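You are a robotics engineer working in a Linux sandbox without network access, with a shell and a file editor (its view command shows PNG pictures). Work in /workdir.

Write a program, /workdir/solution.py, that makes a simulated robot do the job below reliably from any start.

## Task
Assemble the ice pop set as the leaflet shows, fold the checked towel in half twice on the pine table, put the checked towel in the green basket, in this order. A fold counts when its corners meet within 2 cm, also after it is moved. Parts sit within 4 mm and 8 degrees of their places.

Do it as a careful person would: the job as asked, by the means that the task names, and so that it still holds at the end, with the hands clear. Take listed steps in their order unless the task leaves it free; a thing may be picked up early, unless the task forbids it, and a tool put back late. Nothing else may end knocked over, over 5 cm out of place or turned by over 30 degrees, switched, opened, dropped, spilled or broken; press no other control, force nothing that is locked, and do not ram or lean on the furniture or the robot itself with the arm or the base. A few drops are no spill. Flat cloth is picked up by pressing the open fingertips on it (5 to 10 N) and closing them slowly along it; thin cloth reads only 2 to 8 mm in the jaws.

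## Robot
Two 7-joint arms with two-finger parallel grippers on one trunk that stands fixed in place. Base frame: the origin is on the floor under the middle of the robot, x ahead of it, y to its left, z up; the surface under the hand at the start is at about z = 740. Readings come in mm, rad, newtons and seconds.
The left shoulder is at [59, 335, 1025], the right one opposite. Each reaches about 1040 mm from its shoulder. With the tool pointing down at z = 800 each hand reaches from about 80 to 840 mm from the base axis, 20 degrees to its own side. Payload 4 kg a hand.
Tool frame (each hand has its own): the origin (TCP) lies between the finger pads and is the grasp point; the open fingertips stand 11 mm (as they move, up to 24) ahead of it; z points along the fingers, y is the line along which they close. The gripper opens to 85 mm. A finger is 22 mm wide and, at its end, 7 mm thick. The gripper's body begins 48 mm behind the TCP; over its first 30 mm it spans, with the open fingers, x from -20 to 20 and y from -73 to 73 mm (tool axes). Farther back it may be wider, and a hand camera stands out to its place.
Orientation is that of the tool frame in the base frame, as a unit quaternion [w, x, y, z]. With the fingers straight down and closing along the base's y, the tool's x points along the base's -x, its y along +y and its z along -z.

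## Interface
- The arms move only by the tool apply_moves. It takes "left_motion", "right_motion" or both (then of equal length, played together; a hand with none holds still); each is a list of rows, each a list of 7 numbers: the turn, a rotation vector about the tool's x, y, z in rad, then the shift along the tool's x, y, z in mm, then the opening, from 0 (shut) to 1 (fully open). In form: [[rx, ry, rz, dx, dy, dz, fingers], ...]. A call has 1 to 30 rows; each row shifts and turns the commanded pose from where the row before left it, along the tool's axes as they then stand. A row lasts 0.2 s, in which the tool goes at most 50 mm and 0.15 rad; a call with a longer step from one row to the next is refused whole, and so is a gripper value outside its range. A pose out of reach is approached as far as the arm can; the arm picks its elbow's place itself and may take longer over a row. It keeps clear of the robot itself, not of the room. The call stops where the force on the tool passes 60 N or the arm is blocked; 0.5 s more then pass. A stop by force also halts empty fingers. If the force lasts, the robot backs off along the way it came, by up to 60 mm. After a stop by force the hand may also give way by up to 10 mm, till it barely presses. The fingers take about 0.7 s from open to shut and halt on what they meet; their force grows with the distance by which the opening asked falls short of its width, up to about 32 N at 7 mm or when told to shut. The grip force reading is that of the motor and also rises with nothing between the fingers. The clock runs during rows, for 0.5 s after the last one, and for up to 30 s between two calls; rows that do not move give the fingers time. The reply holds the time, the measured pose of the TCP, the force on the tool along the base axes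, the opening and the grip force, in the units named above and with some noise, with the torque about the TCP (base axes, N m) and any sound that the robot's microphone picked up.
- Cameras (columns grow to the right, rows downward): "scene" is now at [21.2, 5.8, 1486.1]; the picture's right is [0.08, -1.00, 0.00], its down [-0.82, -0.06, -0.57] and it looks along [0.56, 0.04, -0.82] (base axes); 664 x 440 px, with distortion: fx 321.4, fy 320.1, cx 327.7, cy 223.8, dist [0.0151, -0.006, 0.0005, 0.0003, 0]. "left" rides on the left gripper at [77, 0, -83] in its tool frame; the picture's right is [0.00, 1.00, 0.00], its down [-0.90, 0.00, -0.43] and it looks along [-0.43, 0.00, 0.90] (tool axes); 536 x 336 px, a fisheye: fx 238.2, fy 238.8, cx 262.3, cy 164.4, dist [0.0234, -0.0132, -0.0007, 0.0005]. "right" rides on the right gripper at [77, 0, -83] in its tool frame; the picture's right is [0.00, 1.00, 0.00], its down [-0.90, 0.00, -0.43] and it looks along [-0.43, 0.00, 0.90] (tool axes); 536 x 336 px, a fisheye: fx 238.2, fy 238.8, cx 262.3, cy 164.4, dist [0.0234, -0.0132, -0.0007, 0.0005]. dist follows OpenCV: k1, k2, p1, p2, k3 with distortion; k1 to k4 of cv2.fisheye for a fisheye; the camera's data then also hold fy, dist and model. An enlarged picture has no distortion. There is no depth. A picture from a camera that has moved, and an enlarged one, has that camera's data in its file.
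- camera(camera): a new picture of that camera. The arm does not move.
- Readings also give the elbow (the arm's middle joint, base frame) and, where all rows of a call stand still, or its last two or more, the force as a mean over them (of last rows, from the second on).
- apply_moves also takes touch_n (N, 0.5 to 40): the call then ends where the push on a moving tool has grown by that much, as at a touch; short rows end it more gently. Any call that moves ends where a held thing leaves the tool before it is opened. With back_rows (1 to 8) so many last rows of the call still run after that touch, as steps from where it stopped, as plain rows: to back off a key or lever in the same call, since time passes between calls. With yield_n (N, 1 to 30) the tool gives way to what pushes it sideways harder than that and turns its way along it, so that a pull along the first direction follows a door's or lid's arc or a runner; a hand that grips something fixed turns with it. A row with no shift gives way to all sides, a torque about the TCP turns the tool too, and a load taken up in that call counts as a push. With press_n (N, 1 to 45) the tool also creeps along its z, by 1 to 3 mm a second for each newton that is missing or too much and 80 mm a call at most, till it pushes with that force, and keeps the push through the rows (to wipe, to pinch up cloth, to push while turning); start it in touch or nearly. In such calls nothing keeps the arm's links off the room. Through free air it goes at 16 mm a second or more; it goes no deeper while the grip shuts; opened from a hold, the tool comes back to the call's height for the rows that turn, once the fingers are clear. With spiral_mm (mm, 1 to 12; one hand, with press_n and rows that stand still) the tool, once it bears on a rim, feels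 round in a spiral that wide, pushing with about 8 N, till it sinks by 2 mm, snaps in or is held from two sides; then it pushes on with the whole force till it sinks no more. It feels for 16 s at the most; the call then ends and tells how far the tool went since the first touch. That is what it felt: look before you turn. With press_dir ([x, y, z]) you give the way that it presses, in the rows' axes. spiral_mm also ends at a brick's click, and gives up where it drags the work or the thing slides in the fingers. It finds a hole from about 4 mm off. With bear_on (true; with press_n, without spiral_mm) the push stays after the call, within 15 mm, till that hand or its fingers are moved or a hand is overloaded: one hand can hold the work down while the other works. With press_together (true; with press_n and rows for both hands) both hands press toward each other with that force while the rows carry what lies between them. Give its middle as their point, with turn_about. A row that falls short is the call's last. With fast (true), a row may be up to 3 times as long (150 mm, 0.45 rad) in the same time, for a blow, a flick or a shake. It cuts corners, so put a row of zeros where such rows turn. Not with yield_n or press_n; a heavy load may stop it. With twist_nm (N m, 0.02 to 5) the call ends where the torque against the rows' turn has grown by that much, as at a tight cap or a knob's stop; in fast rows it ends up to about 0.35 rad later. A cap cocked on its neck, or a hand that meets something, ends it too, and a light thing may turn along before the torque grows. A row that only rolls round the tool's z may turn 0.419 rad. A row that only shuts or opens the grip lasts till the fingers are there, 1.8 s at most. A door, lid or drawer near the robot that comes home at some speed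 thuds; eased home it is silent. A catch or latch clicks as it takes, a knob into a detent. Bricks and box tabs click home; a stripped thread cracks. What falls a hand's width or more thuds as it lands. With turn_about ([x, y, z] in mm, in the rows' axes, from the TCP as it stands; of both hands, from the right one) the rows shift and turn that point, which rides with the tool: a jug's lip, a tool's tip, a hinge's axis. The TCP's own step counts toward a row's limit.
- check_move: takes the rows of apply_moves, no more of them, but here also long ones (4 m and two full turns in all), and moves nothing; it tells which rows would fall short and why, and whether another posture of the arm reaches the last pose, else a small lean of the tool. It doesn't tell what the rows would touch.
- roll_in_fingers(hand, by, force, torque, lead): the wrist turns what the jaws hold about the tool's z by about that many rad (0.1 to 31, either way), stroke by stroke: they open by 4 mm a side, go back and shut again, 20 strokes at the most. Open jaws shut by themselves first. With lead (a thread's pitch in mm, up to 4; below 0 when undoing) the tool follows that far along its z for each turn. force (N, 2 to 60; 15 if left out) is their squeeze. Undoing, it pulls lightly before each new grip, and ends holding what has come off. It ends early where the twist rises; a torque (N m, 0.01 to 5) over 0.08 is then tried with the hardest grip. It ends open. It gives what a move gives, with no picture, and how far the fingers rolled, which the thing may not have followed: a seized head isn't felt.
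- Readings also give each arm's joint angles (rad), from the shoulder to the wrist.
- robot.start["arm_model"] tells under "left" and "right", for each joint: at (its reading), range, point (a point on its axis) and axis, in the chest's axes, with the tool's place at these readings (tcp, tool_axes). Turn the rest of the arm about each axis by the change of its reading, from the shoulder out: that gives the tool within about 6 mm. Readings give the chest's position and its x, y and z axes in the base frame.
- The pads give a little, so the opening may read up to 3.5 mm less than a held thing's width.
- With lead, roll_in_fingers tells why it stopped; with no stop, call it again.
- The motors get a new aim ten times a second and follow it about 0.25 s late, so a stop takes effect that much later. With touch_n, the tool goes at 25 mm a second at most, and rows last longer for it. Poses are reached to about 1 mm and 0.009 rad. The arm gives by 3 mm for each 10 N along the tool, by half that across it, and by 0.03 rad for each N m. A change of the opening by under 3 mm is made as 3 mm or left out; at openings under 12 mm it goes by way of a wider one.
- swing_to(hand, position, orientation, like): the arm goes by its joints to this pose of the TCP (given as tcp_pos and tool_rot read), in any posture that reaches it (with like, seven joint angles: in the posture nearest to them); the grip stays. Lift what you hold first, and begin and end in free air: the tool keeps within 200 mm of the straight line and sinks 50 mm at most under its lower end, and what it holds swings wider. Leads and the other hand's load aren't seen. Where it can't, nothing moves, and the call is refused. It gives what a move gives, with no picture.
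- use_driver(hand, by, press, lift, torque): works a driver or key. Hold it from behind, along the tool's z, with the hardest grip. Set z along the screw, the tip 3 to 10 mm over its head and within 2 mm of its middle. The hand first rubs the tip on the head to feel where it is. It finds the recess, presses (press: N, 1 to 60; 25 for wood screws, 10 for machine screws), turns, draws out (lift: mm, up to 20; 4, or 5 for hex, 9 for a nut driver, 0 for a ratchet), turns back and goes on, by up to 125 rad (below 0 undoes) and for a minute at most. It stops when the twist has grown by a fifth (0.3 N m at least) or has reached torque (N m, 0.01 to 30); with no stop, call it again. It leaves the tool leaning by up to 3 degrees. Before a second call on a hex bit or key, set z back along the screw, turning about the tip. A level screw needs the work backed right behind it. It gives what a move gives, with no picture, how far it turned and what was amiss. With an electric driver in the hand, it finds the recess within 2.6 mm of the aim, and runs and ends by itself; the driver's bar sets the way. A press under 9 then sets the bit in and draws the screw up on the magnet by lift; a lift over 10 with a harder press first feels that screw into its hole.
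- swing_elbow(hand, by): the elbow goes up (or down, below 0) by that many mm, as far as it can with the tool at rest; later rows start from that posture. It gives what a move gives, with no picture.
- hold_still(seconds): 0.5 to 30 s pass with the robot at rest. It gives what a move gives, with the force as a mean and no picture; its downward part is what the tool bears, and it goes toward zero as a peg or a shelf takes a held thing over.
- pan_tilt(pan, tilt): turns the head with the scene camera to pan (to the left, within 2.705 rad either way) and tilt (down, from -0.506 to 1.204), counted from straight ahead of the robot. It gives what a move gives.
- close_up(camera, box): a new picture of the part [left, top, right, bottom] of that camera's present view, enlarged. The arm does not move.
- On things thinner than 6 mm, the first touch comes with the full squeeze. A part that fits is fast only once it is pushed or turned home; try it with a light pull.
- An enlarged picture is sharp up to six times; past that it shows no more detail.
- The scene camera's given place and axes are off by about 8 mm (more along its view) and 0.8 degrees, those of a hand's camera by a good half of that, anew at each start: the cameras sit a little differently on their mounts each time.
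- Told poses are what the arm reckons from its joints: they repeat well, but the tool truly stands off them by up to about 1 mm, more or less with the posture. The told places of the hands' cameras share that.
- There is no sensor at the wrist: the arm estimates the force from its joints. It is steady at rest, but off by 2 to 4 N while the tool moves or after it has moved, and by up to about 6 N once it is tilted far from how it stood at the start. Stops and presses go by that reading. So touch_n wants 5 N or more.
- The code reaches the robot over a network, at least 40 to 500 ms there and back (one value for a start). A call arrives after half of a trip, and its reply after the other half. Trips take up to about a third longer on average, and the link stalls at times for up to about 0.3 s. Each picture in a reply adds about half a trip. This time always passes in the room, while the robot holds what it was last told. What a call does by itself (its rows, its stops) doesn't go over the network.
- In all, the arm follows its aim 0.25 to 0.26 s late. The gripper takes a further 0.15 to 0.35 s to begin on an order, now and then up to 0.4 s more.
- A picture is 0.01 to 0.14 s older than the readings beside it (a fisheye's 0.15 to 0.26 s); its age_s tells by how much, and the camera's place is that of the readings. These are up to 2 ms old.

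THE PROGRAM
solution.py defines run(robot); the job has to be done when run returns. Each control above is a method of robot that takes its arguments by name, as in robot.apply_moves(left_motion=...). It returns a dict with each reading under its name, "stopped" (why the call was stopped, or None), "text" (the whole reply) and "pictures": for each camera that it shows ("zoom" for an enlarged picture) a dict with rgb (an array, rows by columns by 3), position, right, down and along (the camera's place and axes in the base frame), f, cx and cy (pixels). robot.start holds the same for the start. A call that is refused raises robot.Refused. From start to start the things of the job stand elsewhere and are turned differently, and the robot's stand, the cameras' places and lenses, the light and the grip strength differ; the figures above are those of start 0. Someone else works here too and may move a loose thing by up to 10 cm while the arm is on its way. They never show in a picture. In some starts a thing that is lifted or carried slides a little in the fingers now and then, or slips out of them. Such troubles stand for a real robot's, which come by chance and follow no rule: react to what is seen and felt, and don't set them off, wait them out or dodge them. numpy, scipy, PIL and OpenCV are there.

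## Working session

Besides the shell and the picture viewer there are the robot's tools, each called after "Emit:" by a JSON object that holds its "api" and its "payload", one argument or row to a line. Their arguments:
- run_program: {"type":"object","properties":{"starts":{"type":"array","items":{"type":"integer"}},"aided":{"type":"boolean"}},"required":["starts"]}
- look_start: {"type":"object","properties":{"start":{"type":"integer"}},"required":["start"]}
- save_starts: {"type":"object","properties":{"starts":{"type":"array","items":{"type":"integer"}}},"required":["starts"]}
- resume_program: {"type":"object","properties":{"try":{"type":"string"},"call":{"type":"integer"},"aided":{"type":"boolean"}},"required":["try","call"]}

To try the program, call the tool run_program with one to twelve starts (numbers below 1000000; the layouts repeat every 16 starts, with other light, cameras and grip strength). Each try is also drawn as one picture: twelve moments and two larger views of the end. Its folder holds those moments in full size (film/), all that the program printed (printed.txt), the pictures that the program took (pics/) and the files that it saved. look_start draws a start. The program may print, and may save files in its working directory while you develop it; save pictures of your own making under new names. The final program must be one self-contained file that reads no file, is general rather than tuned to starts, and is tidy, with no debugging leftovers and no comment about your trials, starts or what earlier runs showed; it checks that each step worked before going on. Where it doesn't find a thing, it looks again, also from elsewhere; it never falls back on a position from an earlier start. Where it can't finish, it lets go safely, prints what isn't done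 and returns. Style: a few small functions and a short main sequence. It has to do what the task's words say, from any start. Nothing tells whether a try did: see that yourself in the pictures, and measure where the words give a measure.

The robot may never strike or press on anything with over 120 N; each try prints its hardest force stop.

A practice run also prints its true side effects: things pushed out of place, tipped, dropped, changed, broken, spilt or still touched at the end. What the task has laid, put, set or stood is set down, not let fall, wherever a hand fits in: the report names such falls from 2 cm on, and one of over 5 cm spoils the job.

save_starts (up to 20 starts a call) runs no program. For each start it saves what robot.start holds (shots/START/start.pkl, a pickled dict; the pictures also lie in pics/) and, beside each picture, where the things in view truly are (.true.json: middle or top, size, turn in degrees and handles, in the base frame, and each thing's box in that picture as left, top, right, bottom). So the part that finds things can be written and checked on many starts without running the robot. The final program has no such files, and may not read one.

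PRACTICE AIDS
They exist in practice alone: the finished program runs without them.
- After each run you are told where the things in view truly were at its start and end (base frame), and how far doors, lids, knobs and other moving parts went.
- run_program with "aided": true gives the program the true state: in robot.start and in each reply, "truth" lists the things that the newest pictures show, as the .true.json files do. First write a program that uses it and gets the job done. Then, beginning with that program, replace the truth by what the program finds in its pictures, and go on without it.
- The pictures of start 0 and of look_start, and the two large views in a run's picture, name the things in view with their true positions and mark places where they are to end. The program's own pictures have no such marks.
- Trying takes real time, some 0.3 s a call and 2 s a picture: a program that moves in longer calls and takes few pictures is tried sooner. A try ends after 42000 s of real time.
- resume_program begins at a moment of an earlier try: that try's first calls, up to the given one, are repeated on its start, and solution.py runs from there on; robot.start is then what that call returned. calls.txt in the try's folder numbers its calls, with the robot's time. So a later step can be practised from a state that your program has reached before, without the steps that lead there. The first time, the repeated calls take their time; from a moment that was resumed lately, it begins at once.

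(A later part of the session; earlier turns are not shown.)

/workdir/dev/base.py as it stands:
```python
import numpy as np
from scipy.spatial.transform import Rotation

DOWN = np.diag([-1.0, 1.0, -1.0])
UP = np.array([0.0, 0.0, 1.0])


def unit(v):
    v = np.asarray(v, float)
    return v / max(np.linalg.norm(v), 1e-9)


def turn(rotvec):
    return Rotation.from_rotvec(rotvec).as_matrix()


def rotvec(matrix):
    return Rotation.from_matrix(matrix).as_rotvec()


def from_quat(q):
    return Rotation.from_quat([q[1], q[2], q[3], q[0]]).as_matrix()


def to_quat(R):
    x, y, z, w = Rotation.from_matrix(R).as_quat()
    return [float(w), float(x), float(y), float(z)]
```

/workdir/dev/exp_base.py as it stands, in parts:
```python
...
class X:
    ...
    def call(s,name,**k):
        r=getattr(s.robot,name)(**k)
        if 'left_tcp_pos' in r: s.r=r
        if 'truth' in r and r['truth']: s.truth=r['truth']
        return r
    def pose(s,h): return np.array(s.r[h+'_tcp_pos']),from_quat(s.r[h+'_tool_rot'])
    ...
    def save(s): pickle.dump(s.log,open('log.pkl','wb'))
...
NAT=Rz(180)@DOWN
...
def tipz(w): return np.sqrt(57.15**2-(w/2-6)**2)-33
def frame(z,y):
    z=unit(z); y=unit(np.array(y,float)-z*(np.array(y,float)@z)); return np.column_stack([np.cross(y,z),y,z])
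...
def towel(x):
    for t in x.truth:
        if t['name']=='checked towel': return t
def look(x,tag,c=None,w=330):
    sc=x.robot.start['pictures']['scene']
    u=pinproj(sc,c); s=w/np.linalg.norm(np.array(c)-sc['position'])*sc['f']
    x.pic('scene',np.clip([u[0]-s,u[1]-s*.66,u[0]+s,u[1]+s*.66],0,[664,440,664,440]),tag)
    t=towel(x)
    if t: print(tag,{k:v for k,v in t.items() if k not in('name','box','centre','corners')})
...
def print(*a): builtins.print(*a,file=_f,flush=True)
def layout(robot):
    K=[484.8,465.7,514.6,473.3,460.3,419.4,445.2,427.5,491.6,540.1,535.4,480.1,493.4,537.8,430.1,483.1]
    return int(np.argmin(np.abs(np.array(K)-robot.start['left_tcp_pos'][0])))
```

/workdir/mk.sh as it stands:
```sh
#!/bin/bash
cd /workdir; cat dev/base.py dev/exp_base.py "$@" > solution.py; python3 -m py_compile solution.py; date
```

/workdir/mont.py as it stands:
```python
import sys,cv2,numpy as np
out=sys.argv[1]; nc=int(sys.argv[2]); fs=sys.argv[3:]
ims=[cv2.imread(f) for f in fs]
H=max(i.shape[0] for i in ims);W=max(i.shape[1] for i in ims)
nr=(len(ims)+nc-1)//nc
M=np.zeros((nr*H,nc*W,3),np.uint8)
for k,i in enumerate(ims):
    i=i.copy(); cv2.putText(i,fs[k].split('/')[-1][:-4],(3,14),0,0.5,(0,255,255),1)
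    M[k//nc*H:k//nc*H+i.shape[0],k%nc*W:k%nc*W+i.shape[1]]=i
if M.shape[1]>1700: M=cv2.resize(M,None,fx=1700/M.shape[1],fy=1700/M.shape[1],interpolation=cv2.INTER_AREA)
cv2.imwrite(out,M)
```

View /workdir/pics/a.png

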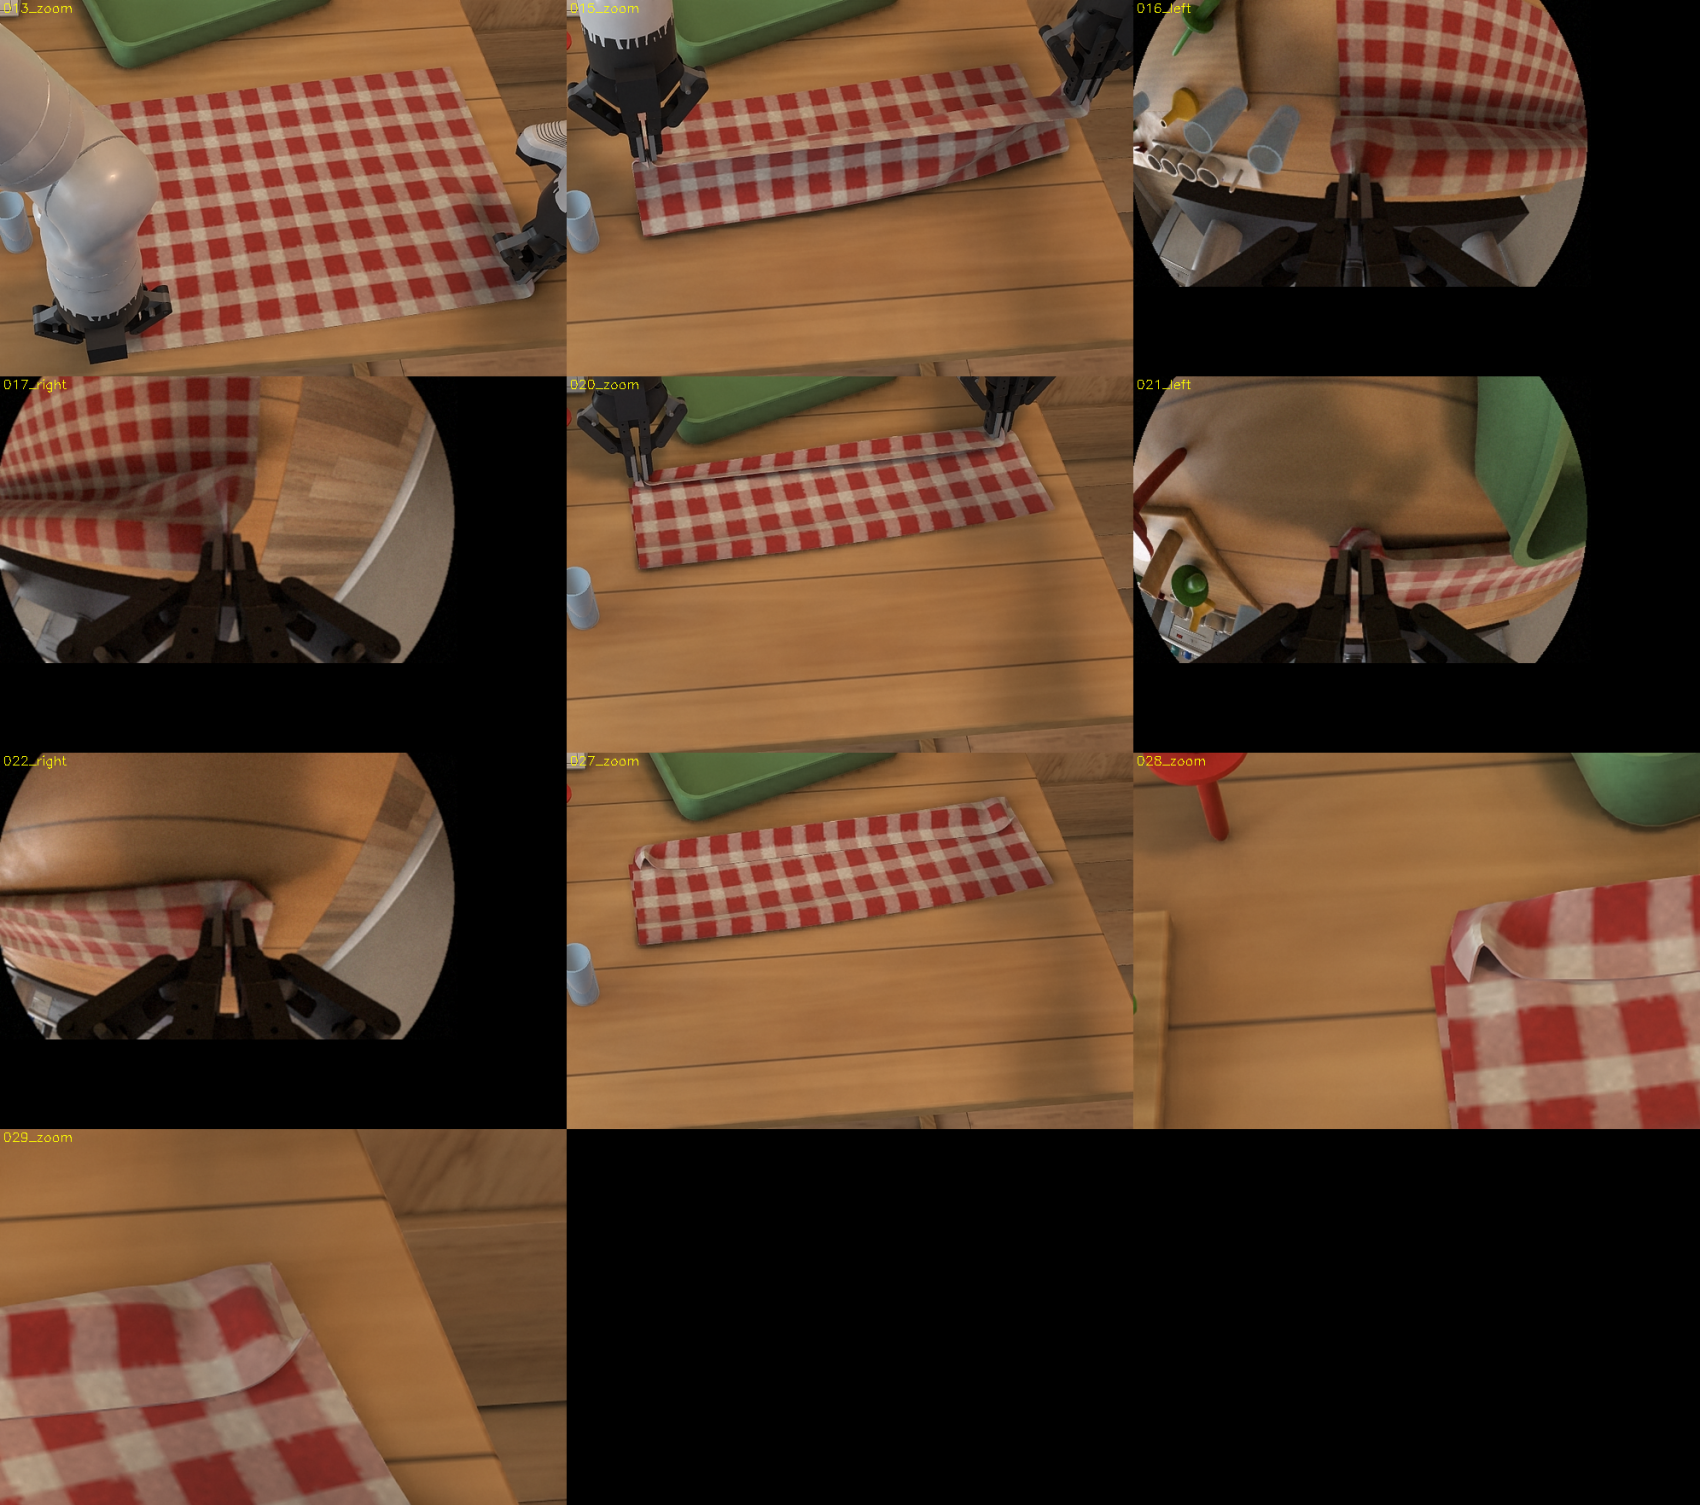

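View /workdir/pics/b.png

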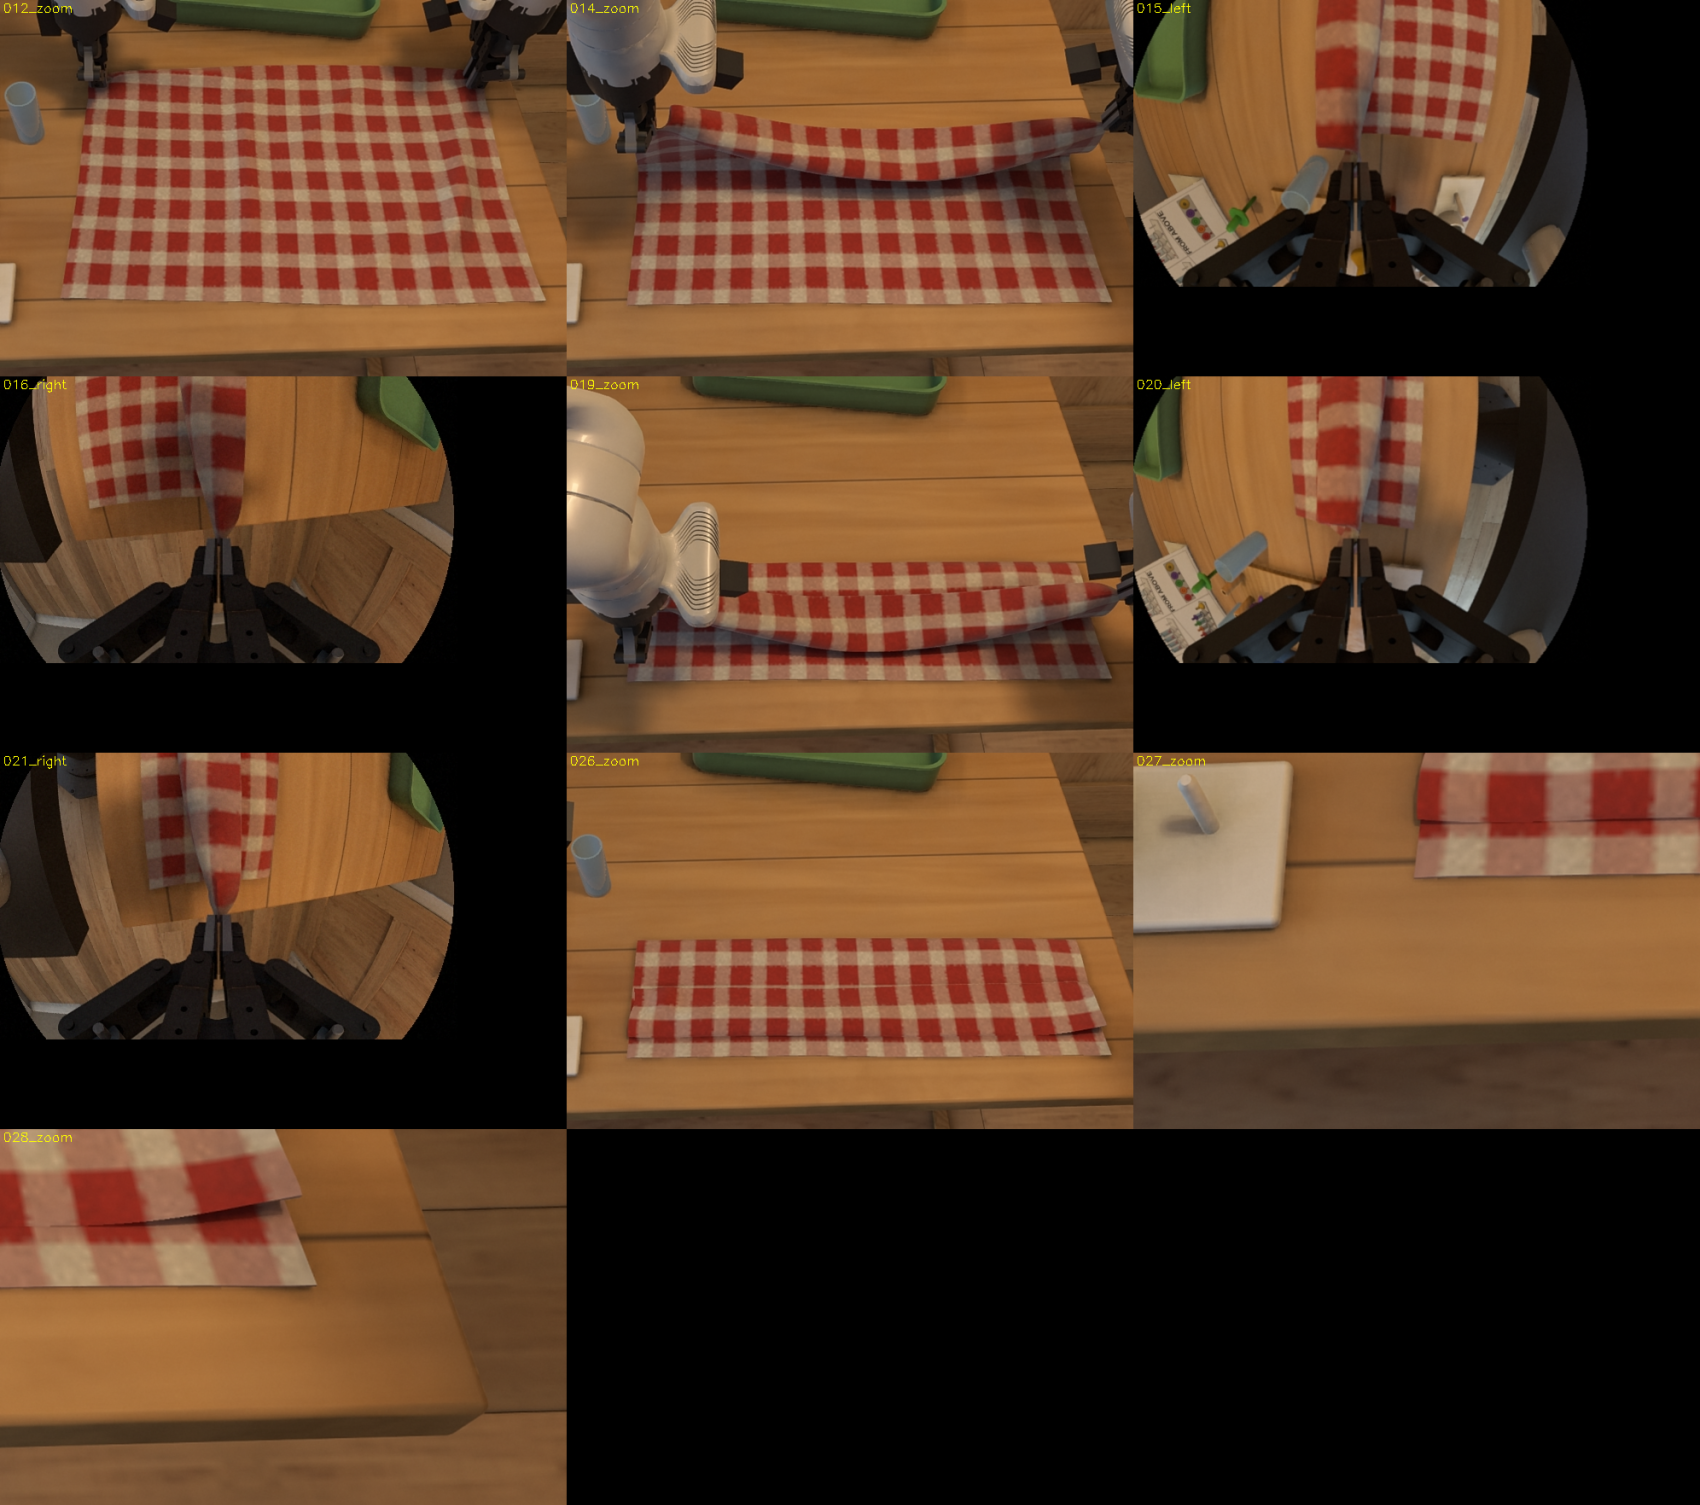

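```bash
cd /workdir; grep -h -o "stopped in row.*" runs/004_start7/out.txt | head -1
cat >> dev/exp_base.py <<'E'
class Y(X):
    """tracks the commanded pose"""
    def __init__(s,robot):
        X.__init__(s,robot); s.cmd={h:s.pose(h) for h in('left','right')}; s.g={'left':1.,'right':1.}
        s.truth=robot.start.get('truth')
    def swing(s,h,p,R,like=None):
        r=X.swing(s,h,p,R,like); s.cmd[h]=(np.array(p,float),R); return r
    def sync(s,*hs):
        for h in hs: s.cmd[h]=s.pose(h)
    def path(s,ways,gs=None,quiet=False,**k):
        rows={}
        for h,w in ways.items():
            p0,R0=s.cmd[h]; rows[h]=[]
            for i,(p,R) in enumerate(w):
                g=s.g[h] if gs is None else gs[i] if hasattr(gs,'__len__') else gs
                rows[h].append([float(a) for a in list(rotvec(R0.T@R))+list(R0.T@(p-p0))+[g]]); p0,R0=p,R
            s.cmd[h]=(p0,R0); s.g[h]=g
        for i in range(0,len(w),30):
            r=s.call('apply_moves',**{h+'_motion':rows[h][i:i+30] for h in rows},**k)
            bad=r['stopped'] or 'out of reach' in r['text']
            if bad: break
        for h,w in ways.items():
            if bad or not quiet: s.rep(h,w[-1][0],w[-1][1],r)
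        if bad: s.sync(*ways)
        return r
    def line(s,goals,g=None,step=40,**k):
        return s.via([goals],g,step,**k)
    def via(s,seq,g=None,step=40,**k):
        ways={h:[] for h in seq[0]}; cur=dict(s.cmd)
        for goals in seq:
            n=1
            for h,(p,R) in goals.items():
                p0,R0=cur[h]; n=max(n,int(max(np.linalg.norm(p-p0)/step,np.linalg.norm(rotvec(R0.T@R))/0.14))+1)
            for h,(p,R) in goals.items():
                p0,R0=cur[h]; rv=rotvec(R0.T@R)
                ways[h]+=[(p0+(p-p0)*t,R0@turn(rv*t)) for t in np.arange(1,n+1)/n]; cur[h]=(p,R)
        return s.path(ways,g,**k)
    def rep(s,h,p,R,r):
        extra=[l for l in r['text'].split('\n') if not any(l.startswith(a) for a in ['time_s','left_','right_','chest','head']) and 'allow a turn' not in l]
        print(f"{r['time_s']:.1f}",h[0],np.round(p).astype(int),'e',np.round(s.pose(h)[0]-p,1),'F',r[h+'_ft_force'],'w',r[h+'_gripper_width'],r[h+'_grip_force'],extra or '')
def pinch(x,G,w,F=7):
    x.line({h:(P-R[:,2]*tipz(w)+UP*(6+11*abs(R[2,0])),R) for h,(P,R) in G.items()},w/85,quiet=True)
    for h,(P,R) in G.items():
        d={'press_dir':[float(a) for a in R.T@-UP]}
        x.call('apply_moves',**{h+'_motion':[[0,0,0,0,0,0,w/85]]*5},press_n=F,**d)
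    for h,(P,R) in G.items():
        d={'press_dir':[float(a) for a in R.T@-UP]}
        r=x.call('apply_moves',**{h+'_motion':[[0,0,0,0,0,0,float(g)] for g in np.linspace(w/85,0,5)[1:]]+[[0]*7]*2},press_n=F,**d); x.rep(h,P,R,r)
        x.g[h]=0.; p,R=x.cmd[h]; x.cmd[h]=(np.array([p[0],p[1],x.pose(h)[0][2]-2]),R)
def gaps(x):
    t=towel(x)
    if not t: return
    C=np.array(t['own_corners']); print('   GAPS',[int(np.linalg.norm(C[i]-C[j])) for i,j in[(0,3),(1,2),(0,1),(3,2),(0,2),(1,3)]])
E
cat > dev/e3.py <<'E'
def lay(x,G,half,u,end,tilt=25):
    """G: tip points; lift, lay down dragging along u; end: shift of final pinch line"""
    def at(s,z,a=0):
        out={}
        for h,(P,R) in G.items():
            Rt=turn(np.cross(UP,u)*np.radians(a))@R
            out[h]=(P+end+u*s+UP*z-Rt[:,2]*24,Rt)
        return out
    x.line({h:(P+UP*(half+15)-R[:,2]*24,R) for h,(P,R) in G.items()},step=25)
    mid=np.mean([P for P,R in G.values()],0)
    look(x,'hang',mid); gaps(x)
    x.via([at(-half-40,half+15),at(-half-10,half-15),at(-25,25,tilt),at(0,12,tilt)],step=20)
    look(x,'laid',mid); gaps(x)
    x.path({h:[x.cmd[h]]*4 for h in G},[.15,.3,.3,.3],quiet=True)
    x.line({h:(x.cmd[h][0]-x.cmd[h][1][:,2]*50,x.cmd[h][1]) for h in G},step=20,quiet=True)
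    x.line({h:(x.cmd[h][0]+UP*130,G[h][1]) for h in G},quiet=True)
def run(robot):
    x=Y(robot)
    L=layout(robot)
    V={1:dict(w=40,w2=50,pos=.5),6:dict(w=50,w2=70,pos=.35),7:dict(w=30,w2=50,pos=.5)}[L]
    print(V)
    C=np.array(towel(x)['own_corners']);C[:,2]=741; mid=C.mean(0)
    u=unit(C[2]+C[3]-C[0]-C[1]); v=unit(C[1]+C[2]-C[0]-C[3])
    G={'left':((C[0]+C[3])/2+v*16,frame(-UP,u)),'right':((C[1]+C[2])/2-v*16,frame(-UP,-u))}
    print(G['left'][1][:,0])
    for h in ['right','left']:
        P,R=G[h]; x.swing(h,P+UP*200,R,[0,0.4,0,1.4,0,1.3,0])
    pinch(x,G,V['w'])
    look(x,'pinched',mid)
    lay(x,G,160,u,u*100)
    x.swing('left',[400,400,1050],NAT,[0,0.4,0,1.4,0,1.3,0])
    x.line({'right':(x.cmd['right'][0]+v*60,x.cmd['right'][1])},quiet=True)
    look(x,'fold1',mid); gaps(x)
    C=np.array(towel(x)['own_corners']);C[:,2]=742
    P=C.mean(0)+u*160*V['pos']; v=unit(C[1]+C[2]-C[0]-C[3])
    G={'right':(P,frame(-UP,v))}
    x.line({'right':(P+UP*150,G['right'][1])},quiet=True)
    pinch(x,G,V['w2'])
    look(x,'pinched2',mid)
    lay(x,G,250,v,v*140)
    x.line({'right':(x.cmd['right'][0]+v*100,x.cmd['right'][1])},quiet=True)
    look(x,'fold2',mid,220); gaps(x)
    x.save()
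E
./mk.sh dev/e3.py
cat > last.sh <<'E'
#!/bin/bash
# last.sh N : show out.txt of last N runs
cd /workdir; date; for d in $(ls -d runs/* | tail -$1); do echo $d; cat $d/out.txt | sed "s/\.0,/,/g; s/\.0\]/]/g; s/'own_corners'://; s/'lies_open'/open/" | cut -c1-${2:-220}; done
E
chmod +x last.sh
```

```text
stopped in row 3 (left hand): the held thing left the tool; the commanded pose is now the measured one ["left joints allow a turn about the tool's z of: [2.618, -4.887]", "right joints allow a turn about the tool's z of: [5.585, -2.269]", 'stopped in row 3 (left hand): the held thing left the tool; the commanded pose is now the measured one']
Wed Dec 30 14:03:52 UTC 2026
```

Emit:
{"api": "run_program", "payload": {
  "starts": [1,6,7],
  "aided": true
}}

```text
start 1: the program ran to its end; ended at 95 s after 32 calls; force stops 0; side effects: none; picture: runs/005_start1/film.png
truly, at the start (base frame, mm): ice pop rack middle [307.0, 303.0, 765.0], turned -87.0 degrees; ice pop mold middle [440.0, 407.0, 780.0], turned -75.0 degrees; red pop stick middle [627.0, 205.0, 784.0], turned 101.0 degrees; ice pop mold middle [498.0, 361.0, 790.0], turned 28.0 degrees; orange pop stick middle [438.0, 292.0, 769.0], turned -46.0 degrees; ice pop mold middle [558.0, 265.0, 790.0], turned -58.0 degrees; green pop stick middle [640.0, 114.0, 784.0], turned 66.0 degrees; ice pop mold middle [378.0, 116.0, 780.0], turned 138.0 degrees; purple pop stick middle [600.0, 392.0, 784.0], turned 140.0 degrees; small yellow funnel middle [550.0, 136.0, 772.0], turned 109.0 degrees; checked towel middle [417.0, -188.0, 741.0], its own corners [[248.0, 49.0, 741.0], [278.0, -440.0, 744.0], [585.0, -427.0, 741.0], [563.0, 65.0, 741.0]], 98% lying open; pine table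 top [660.0, 455.0, 740.0], turned 90.0 degrees; towel basket top [812.0, -161.0, 744.0], turned -98.0 degrees; drying board middle [500.0, 270.0, 771.0], turned -90.0 degrees; white clothespin middle [430.0, 495.0, 748.0], turned -87.0 degrees; blue tub middle [555.0, 495.0, 762.0], turned -90.0 degrees
truly, at the end (base frame, mm): ice pop rack middle [307.0, 303.0, 765.0], turned -87.0 degrees; ice pop mold middle [440.0, 407.0, 780.0], turned -75.0 degrees; red pop stick middle [627.0, 205.0, 784.0], turned 101.0 degrees; ice pop mold middle [498.0, 361.0, 790.0], turned 28.0 degrees; orange pop stick middle [438.0, 292.0, 769.0], turned -46.0 degrees; ice pop mold middle [558.0, 265.0, 790.0], turned -58.0 degrees; green pop stick middle [640.0, 114.0, 784.0], turned 66.0 degrees; ice pop mold middle [378.0, 116.0, 780.0], turned 138.0 degrees; purple pop stick middle [600.0, 392.0, 784.0], turned 140.0 degrees; small yellow funnel middle [550.0, 136.0, 772.0], turned 109.0 degrees; checked towel middle [489.0, -202.0, 753.0], its own corners [[454.0, -83.0, 741.0], [447.0, -100.0, 741.0], [496.0, -116.0, 743.0], [551.0, -69.0, 789.0]], 24% lying open; pine table top [660.0, 455.0, 740.0], turned 90.0 degrees; towel basket top [812.0, -161.0, 744.0], turned -98.0 degrees; white clothespin middle [430.0, 495.0, 748.0], turned -87.0 degrees; green clothespin middle [370.0, 495.0, 748.0], turned -95.0 degrees; red clothespin middle [310.0, 495.0, 748.0], turned -84.0 degrees

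start 6: the program ran to its end; ended at 94 s after 32 calls; force stops 0; side effects: none; picture: runs/005_start6/film.png
truly, at the start (base frame, mm): ice pop rack middle [307.0, 282.0, 765.0], turned -89.0 degrees; ice pop mold middle [660.0, 431.0, 780.0], turned 47.0 degrees; red pop stick middle [400.0, 205.0, 784.0], turned 105.0 degrees; ice pop mold middle [637.0, 369.0, 780.0], turned 91.0 degrees; orange pop stick middle [541.0, 379.0, 769.0], turned -38.0 degrees; ice pop mold middle [423.0, 451.0, 790.0], turned 40.0 degrees; green pop stick middle [640.0, 244.0, 784.0], turned 37.0 degrees; ice pop mold middle [505.0, 160.0, 780.0], turned -37.0 degrees; purple pop stick middle [534.0, 296.0, 769.0], turned 155.0 degrees; small yellow funnel middle [441.0, 347.0, 776.0], turned 0.0 degrees; checked towel middle [437.0, -145.0, 741.0], its own corners [[284.0, 102.0, 741.0], [281.0, -388.0, 744.0], [588.0, -395.0, 741.0], [599.0, 98.0, 741.0]], 98% lying open; pine table top [660.0, 505.0, 740.0], turned 90.0 degrees; towel basket top [767.0, -122.0, 744.0], turned -98.0 degrees; drying board middle [498.0, 332.0, 771.0], turned -90.0 degrees; green basket middle [767.0, -122.0, 765.0], turned -98.0 degrees; white clothespin middle [430.0, 545.0, 748.0], turned -87.0 degrees
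truly, at the end (base frame, mm): ice pop rack middle [307.0, 282.0, 765.0], turned -89.0 degrees; ice pop mold middle [660.0, 431.0, 780.0], turned 47.0 degrees; red pop stick middle [400.0, 205.0, 784.0], turned 105.0 degrees; ice pop mold middle [637.0, 369.0, 780.0], turned 91.0 degrees; orange pop stick middle [541.0, 379.0, 769.0], turned -38.0 degrees; ice pop mold middle [423.0, 451.0, 790.0], turned 40.0 degrees; green pop stick middle [640.0, 244.0, 784.0], turned 37.0 degrees; ice pop mold middle [505.0, 160.0, 780.0], turned -37.0 degrees; purple pop stick middle [534.0, 296.0, 769.0], turned 155.0 degrees; small yellow funnel middle [441.0, 347.0, 776.0], turned 0.0 degrees; checked towel middle [458.0, -189.0, 744.0], its own corners [[391.0, -59.0, 743.0], [395.0, -73.0, 741.0], [398.0, -65.0, 741.0], [390.0, -62.0, 742.0]], 26% lying open; pine table top [660.0, 505.0, 740.0], turned 90.0 degrees; towel basket top [767.0, -122.0, 744.0], turned -98.0 degrees; drying board middle [498.0, 332.0, 771.0], turned -90.0 degrees; white clothespin middle [430.0, 545.0, 748.0], turned -87.0 degrees; green clothespin middle [370.0, 545.0, 748.0], turned -95.0 degrees

start 7: the program ran to its end; ended at 86 s after 32 calls; force stops 0; side effects: none; picture: runs/005_start7/film.png
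truly, at the start (base frame, mm): ice pop rack middle [326.0, 301.0, 765.0], turned -89.0 degrees; ice pop mold middle [448.0, 324.0, 790.0], turned 123.0 degrees; red pop stick middle [516.0, 288.0, 769.0], turned 1.0 degrees; ice pop mold middle [714.0, 410.0, 780.0], turned 112.0 degrees; orange pop stick middle [376.0, 406.0, 763.0], turned -118.0 degrees; ice pop mold middle [594.0, 150.0, 780.0], turned 157.0 degrees; green pop stick middle [543.0, 382.0, 769.0], turned -25.0 degrees; ice pop mold middle [423.0, 149.0, 780.0], turned -29.0 degrees; purple pop stick middle [636.0, 234.0, 784.0], turned -21.0 degrees; small yellow funnel middle [439.0, 231.0, 776.0], turned 69.0 degrees; checked towel middle [434.0, -133.0, 741.0], its own corners [[278.0, 112.0, 741.0], [282.0, -378.0, 744.0], [589.0, -381.0, 741.0], [593.0, 112.0, 741.0]], 98% lying open; pine table top [660.0, 505.0, 740.0], turned 90.0 degrees; towel basket top [817.0, -65.0, 744.0], turned -107.0 degrees; drying board middle [500.0, 320.0, 771.0], turned -90.0 degrees; white clothespin middle [430.0, 545.0, 748.0], turned -87.0 degrees; green clothespin middle [370.0, 545.0, 748.0], turned -95.0 degrees
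truly, at the end (base frame, mm): ice pop rack middle [326.0, 301.0, 765.0], turned -89.0 degrees; ice pop mold middle [448.0, 324.0, 790.0], turned 123.0 degrees; red pop stick middle [516.0, 288.0, 769.0], turned 1.0 degrees; ice pop mold middle [714.0, 410.0, 780.0], turned 112.0 degrees; orange pop stick middle [376.0, 406.0, 763.0], turned -118.0 degrees; ice pop mold middle [594.0, 150.0, 780.0], turned 157.0 degrees; green pop stick middle [543.0, 382.0, 769.0], turned -25.0 degrees; ice pop mold middle [423.0, 149.0, 780.0], turned -29.0 degrees; purple pop stick middle [636.0, 234.0, 784.0], turned -21.0 degrees; small yellow funnel middle [439.0, 231.0, 776.0], turned 69.0 degrees; checked towel middle [493.0, -134.0, 754.0], its own corners [[424.0, -40.0, 741.0], [449.0, -143.0, 741.0], [566.0, -60.0, 741.0], [594.0, -50.0, 741.0]], 25% lying open; pine table top [660.0, 505.0, 740.0], turned 90.0 degrees; towel basket top [817.0, -65.0, 744.0], turned -107.0 degrees; drying board middle [500.0, 320.0, 771.0], turned -90.0 degrees; white clothespin middle [430.0, 545.0, 748.0], turned -87.0 degrees; green clothespin middle [370.0, 545.0, 748.0], turned -95.0 degrees
```

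```bash
cd /workdir; ./last.sh 3
```

```text
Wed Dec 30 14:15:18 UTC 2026
runs/005_start1
{'w': 40, 'w2': 50, 'pos': 0.5}
[-0.0465732   0.99891488  0.        ]
10.7 r [ 431 -418  941] e [ 0.7 -0.2 -0.2] F [0.3, 2.4, -0.6] w 85.2 0.0 
24.0 l [406  41 941] e [ 0.4 -0.1  0. ] F [-1.1, -0.3, -0.8] w 85.2 0.0 
36.6 l [406  41 741] e [ 0.7 -0.1 25. ] F [-1.8, 0.6, 7.8] w 2.8 5.4 
44.0 r [ 431 -418  741] e [ 0.  -0.3 24.6] F [1.2, 3.4, 6.2] w 2.8 5.4 
pinched {'top_z': 760,  [[268, 57, 741], [294, -438, 744], [566, -428, 741], [543, 69, 741]], open: 0.93}
46.5 l [406  41 940] e [-0.4  0.5 -1.2] F [-0.2, 0.2, -0.8] w 2.8 5.5 
46.5 r [ 431 -418  940] e [-0.7  0.5  0.4] F [3.5, 1, 0.6] w 2.8 5.8 
hang {'top_z': 934,  [[382, 65, 778], [429, -424, 777], [433, -433, 778], [409, 61, 775]], open: 0.17}
   GAPS [27, 9, 491, 494, 500, 485]
51.4 l [516  46 775] e [-0.5  0.2 -2.7] F [-0.8, 0.5, -1] w 2.8 5.5 
51.4 r [ 541 -412  775] e [-0.7  0.2 -0.7] F [0.1, 0.8, 2.5] w 2.8 5.3 
laid {'top_z': 768,  [[368, 64, 741], [394, -430, 746], [395, -435, 741], [410, 60, 741]], open: 0.49}
   GAPS [42, 7, 494, 495, 499, 490]
62.8 l [ 400  400 1050] e [-0.1  0.4  0.1] F [-1.1, -0.6, 0.1] w 26.0 0.1 
fold1 {'top_z': 760,  [[368, 64, 741], [394, -430, 747], [394, -435, 741], [410, 60, 741]], open: 0.5}
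   GAPS [42, 7, 494, 495, 499, 490]
77.9 r [ 471 -182  742] e [ 1.  -0.4 24.2] F [0.5, -1, 7.2] w 4.0 2.5 
pinched2 {'top_z': 774,  [[373, 52, 741], [396, -418, 747], [397, -424, 741], [415, 49, 741]], open: 0.47}
81.0 r [ 471 -182 1031] e [0.1 0.  0. ] F [2.6, 1.4, -1.8] w 1.9 23.9 
hang {'top_z': 1022,  [[443, -183, 755], [446, -206, 758], [503, -216, 741], [516, -133, 741]], open: 0.1}
   GAPS [89, 60, 23, 84, 69, 102]
87.9 r [ 473 -332  776] e [-0.5  0.1 -0.1] F [0.8, 1.4, 3.1] w 1.9 23.6 
laid {'top_z': 792,  [[454, -83, 741], [447, -100, 741], [496, -116, 743], [549, -71, 792]], open: 0.22}
   GAPS [108, 51, 18, 85, 53, 117]
fold2 {'top_z': 790,  [[454, -83, 741], [447, -100, 741], [496, -116, 743], [551, -69, 789]], open: 0.24}
   GAPS [109, 51, 18, 85, 53, 118]
runs/005_start6
{'w': 50, 'w2': 70, 'pos': 0.35}
[ 0.01768212  0.99984366 -0.        ]
11.0 r [ 435 -376  941] e [-0.2  0.3  0.3] F [0.7, 0.4, -0.2] w 85.1 0.1 
23.6 l [441  84 941] e [ 0.3 -0.1  0.2] F [0.2, 0, 0.4] w 85.1 0.0 
37.0 l [441  84 741] e [ 0.4 -1.4 24.7] F [0.9, -1.6, 7.2] w 2.7 9.5 
45.0 r [ 435 -376  741] e [ 0.4 -0.6 24.4] F [-0.2, -0.4, 6.9] w 2.7 8.7 
pinched {'top_z': 760,  [[309, 110, 741], [301, -385, 745], [569, -393, 741], [576, 105, 741]], open: 0.91}
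48.1 l [441  84 940] e [ 0.2 -0.5 -2.3] F [1.9, -2, -0.9] w 2.7 9.5 
48.1 r [ 435 -376  940] e [-0.7 -0.1 -0.5] F [1.2, 0, 0.5] w 2.7 9.0 
hang {'top_z': 933,  [[444, 106, 775], [422, -381, 777], [436, -390, 777], [447, 105, 775]], open: 0.17}
   GAPS [3, 16, 487, 495, 496, 486]
53.9 l [551  82 775] e [-0.1  0.1 -2. ] F [1.3, -1.8, 0.6] w 2.7 8.8 
53.9 r [ 545 -377  775] e [-1.3 -0.2 -0.2] F [-0.1, -0.1, 0.4] w 2.7 8.6 
laid {'top_z': 770,  [[407, 110, 741], [397, -384, 745], [397, -389, 741], [447, 104, 741]], open: 0.49}
   GAPS [40, 6, 494, 495, 499, 490]
65.2 l [ 400  400 1050] e [ 0.2 -0.7  0.1] F [2.1, -0.9, -2] w 25.5 0.1 
fold1 {'top_z': 760,  [[406, 110, 741], [396, -384, 746], [397, -389, 741], [446, 104, 741]], open: 0.5}
   GAPS [40, 7, 494, 495, 499, 490]
77.8 r [ 467 -141  742] e [ 1.1  0.6 24.3] F [-0.2, -1.2, 6.9] w 3.4 37.2 
pinched2 {'top_z': 791,  [[408, 79, 741], [394, -351, 746], [394, -356, 741], [448, 74, 741]], open: 0.43}
81.0 r [ 467 -141 1031] e [ 0.1 -0.4 -1.7] F [0.8, 0, -1.1] w 3.4 38.2 
hang {'top_z': 1038,  [[388, -112, 791], [400, -166, 790], [396, -148, 788], [393, -139, 789]], open: 0.05}
   GAPS [27, 18, 55, 9, 37, 27]
87.8 r [ 458 -291  776] e [ 0.   0.7 -1.5] F [0.3, 1.2, 0.7] w 3.4 37.3 
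laid {'top_z': 782,  [[391, -59, 743], [395, -73, 741], [397, -65, 742], [390, -62, 742]], open: 0.25}
   GAPS [3, 8, 14, 7, 8, 12]
fold2 {'top_z': 774,  [[391, -59, 743], [395, -73, 741], [398, -65, 741], [390, -62, 742]], open: 0.26}
   GAPS [3, 8, 14, 8, 9, 12]
runs/005_start7
{'w': 30, 'w2': 50, 'pos': 0.5}
[ 0.0048231   0.99998837 -0.        ]
10.9 r [ 436 -364  941] e [0.3 0.2 0. ] F [1.2, 1.2, -0.4] w 85.0 0.0 
23.3 l [436  96 941] e [0.2 0.2 0.1] F [0.1, 1.9, 0.8] w 85.0 0.1 
31.2 l [436  96 741] e [ 0.8 -0.2 24.9] F [0.2, 2.3, 7.9] w 0.0 22.9 
34.6 r [ 436 -364  741] e [ 1.4 -0.4 24.3] F [-0.7, 0.2, 8.2] w 0.0 23.0 
pinched {'top_z': 758,  [[285, 117, 741], [293, -380, 744], [577, -383, 741], [589, 115, 741]], open: 0.97}
36.4 l [436  96 940] e [  -0.1    0.1 -127.9] F [0.4, 0.4, 0] w 0.0 22.8 ['stopped in row 3 (left hand): the held thing left the tool; the commanded pose is now the measured one']
36.4 r [ 436 -364  940] e [  -0.1   -0.3 -127.5] F [-0.7, -1.4, -1.6] w 0.0 23.1 ['stopped in row 3 (left hand): the held thing left the tool; the commanded pose is now the measured one']
hang {'top_z': 750,  [[283, 116, 741], [273, -376, 745], [584, -382, 741], [590, 115, 741]], open: 0.99}
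   GAPS [307, 311, 492, 497, 581, 584]
42.1 l [546  95 775] e [-0.3  0.5 -1.2] F [-0.1, 1.6, -1.2] w 0.0 22.8 
42.1 r [ 546 -364  775] e [ 0.3  0.  -0.2] F [-1, -1, -0.7] w 0.0 23.2 
laid {'top_z': 750,  [[283, 116, 741], [273, -376, 745], [584, -382, 741], [590, 115, 741]], open: 0.99}
   GAPS [307, 311, 492, 497, 581, 584]
53.7 l [ 400  400 1050] e [-0.4  0.6  0.1] F [0.3, 0.8, -1.2] w 25.9 0.1 
fold1 {'top_z': 750,  [[283, 116, 741], [273, -376, 745], [584, -382, 741], [590, 115, 741]], open: 0.99}
   GAPS [307, 311, 492, 497, 581, 584]
69.2 r [ 512 -132  742] e [ 1.8  0.5 23.2] F [-0.1, -1.9, 6.9] w 2.4 6.8 
pinched2 {'top_z': 759,  [[292, 112, 741], [291, -374, 745], [601, -357, 741], [603, 95, 741]], open: 0.94}
72.4 r [ 512 -132 1031] e [-0.8  0.2 -2.7] F [0.5, -0.1, -1.9] w 2.4 6.5 
hang {'top_z': 1018,  [[422, -77, 741], [400, -213, 743], [562, -130, 766], [558, -122, 765]], open: 0.14}
   GAPS [145, 183, 137, 9, 151, 183]
79.3 r [ 510 -282  776] e [ 0.5 -0.  -3.3] F [-0.4, -0.7, -2.1] w 2.4 5.5 
laid {'top_z': 791,  [[424, -40, 741], [449, -143, 741], [565, -60, 741], [593, -50, 741]], open: 0.25}
   GAPS [169, 142, 105, 29, 142, 171]
fold2 {'top_z': 789,  [[424, -40, 741], [449, -143, 741], [566, -60, 741], [594, -50, 741]], open: 0.25}
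   GAPS [170, 143, 105, 29, 143, 172]
```

```bash
cd /workdir; python3 mont.py pics/a.png 3 $(ls runs/005_start6/pics/*zoom.png) runs/005_start1/pics/$(ls runs/005_start1/pics | grep zoom.png | tail -1)
```

```text
(no output)
```

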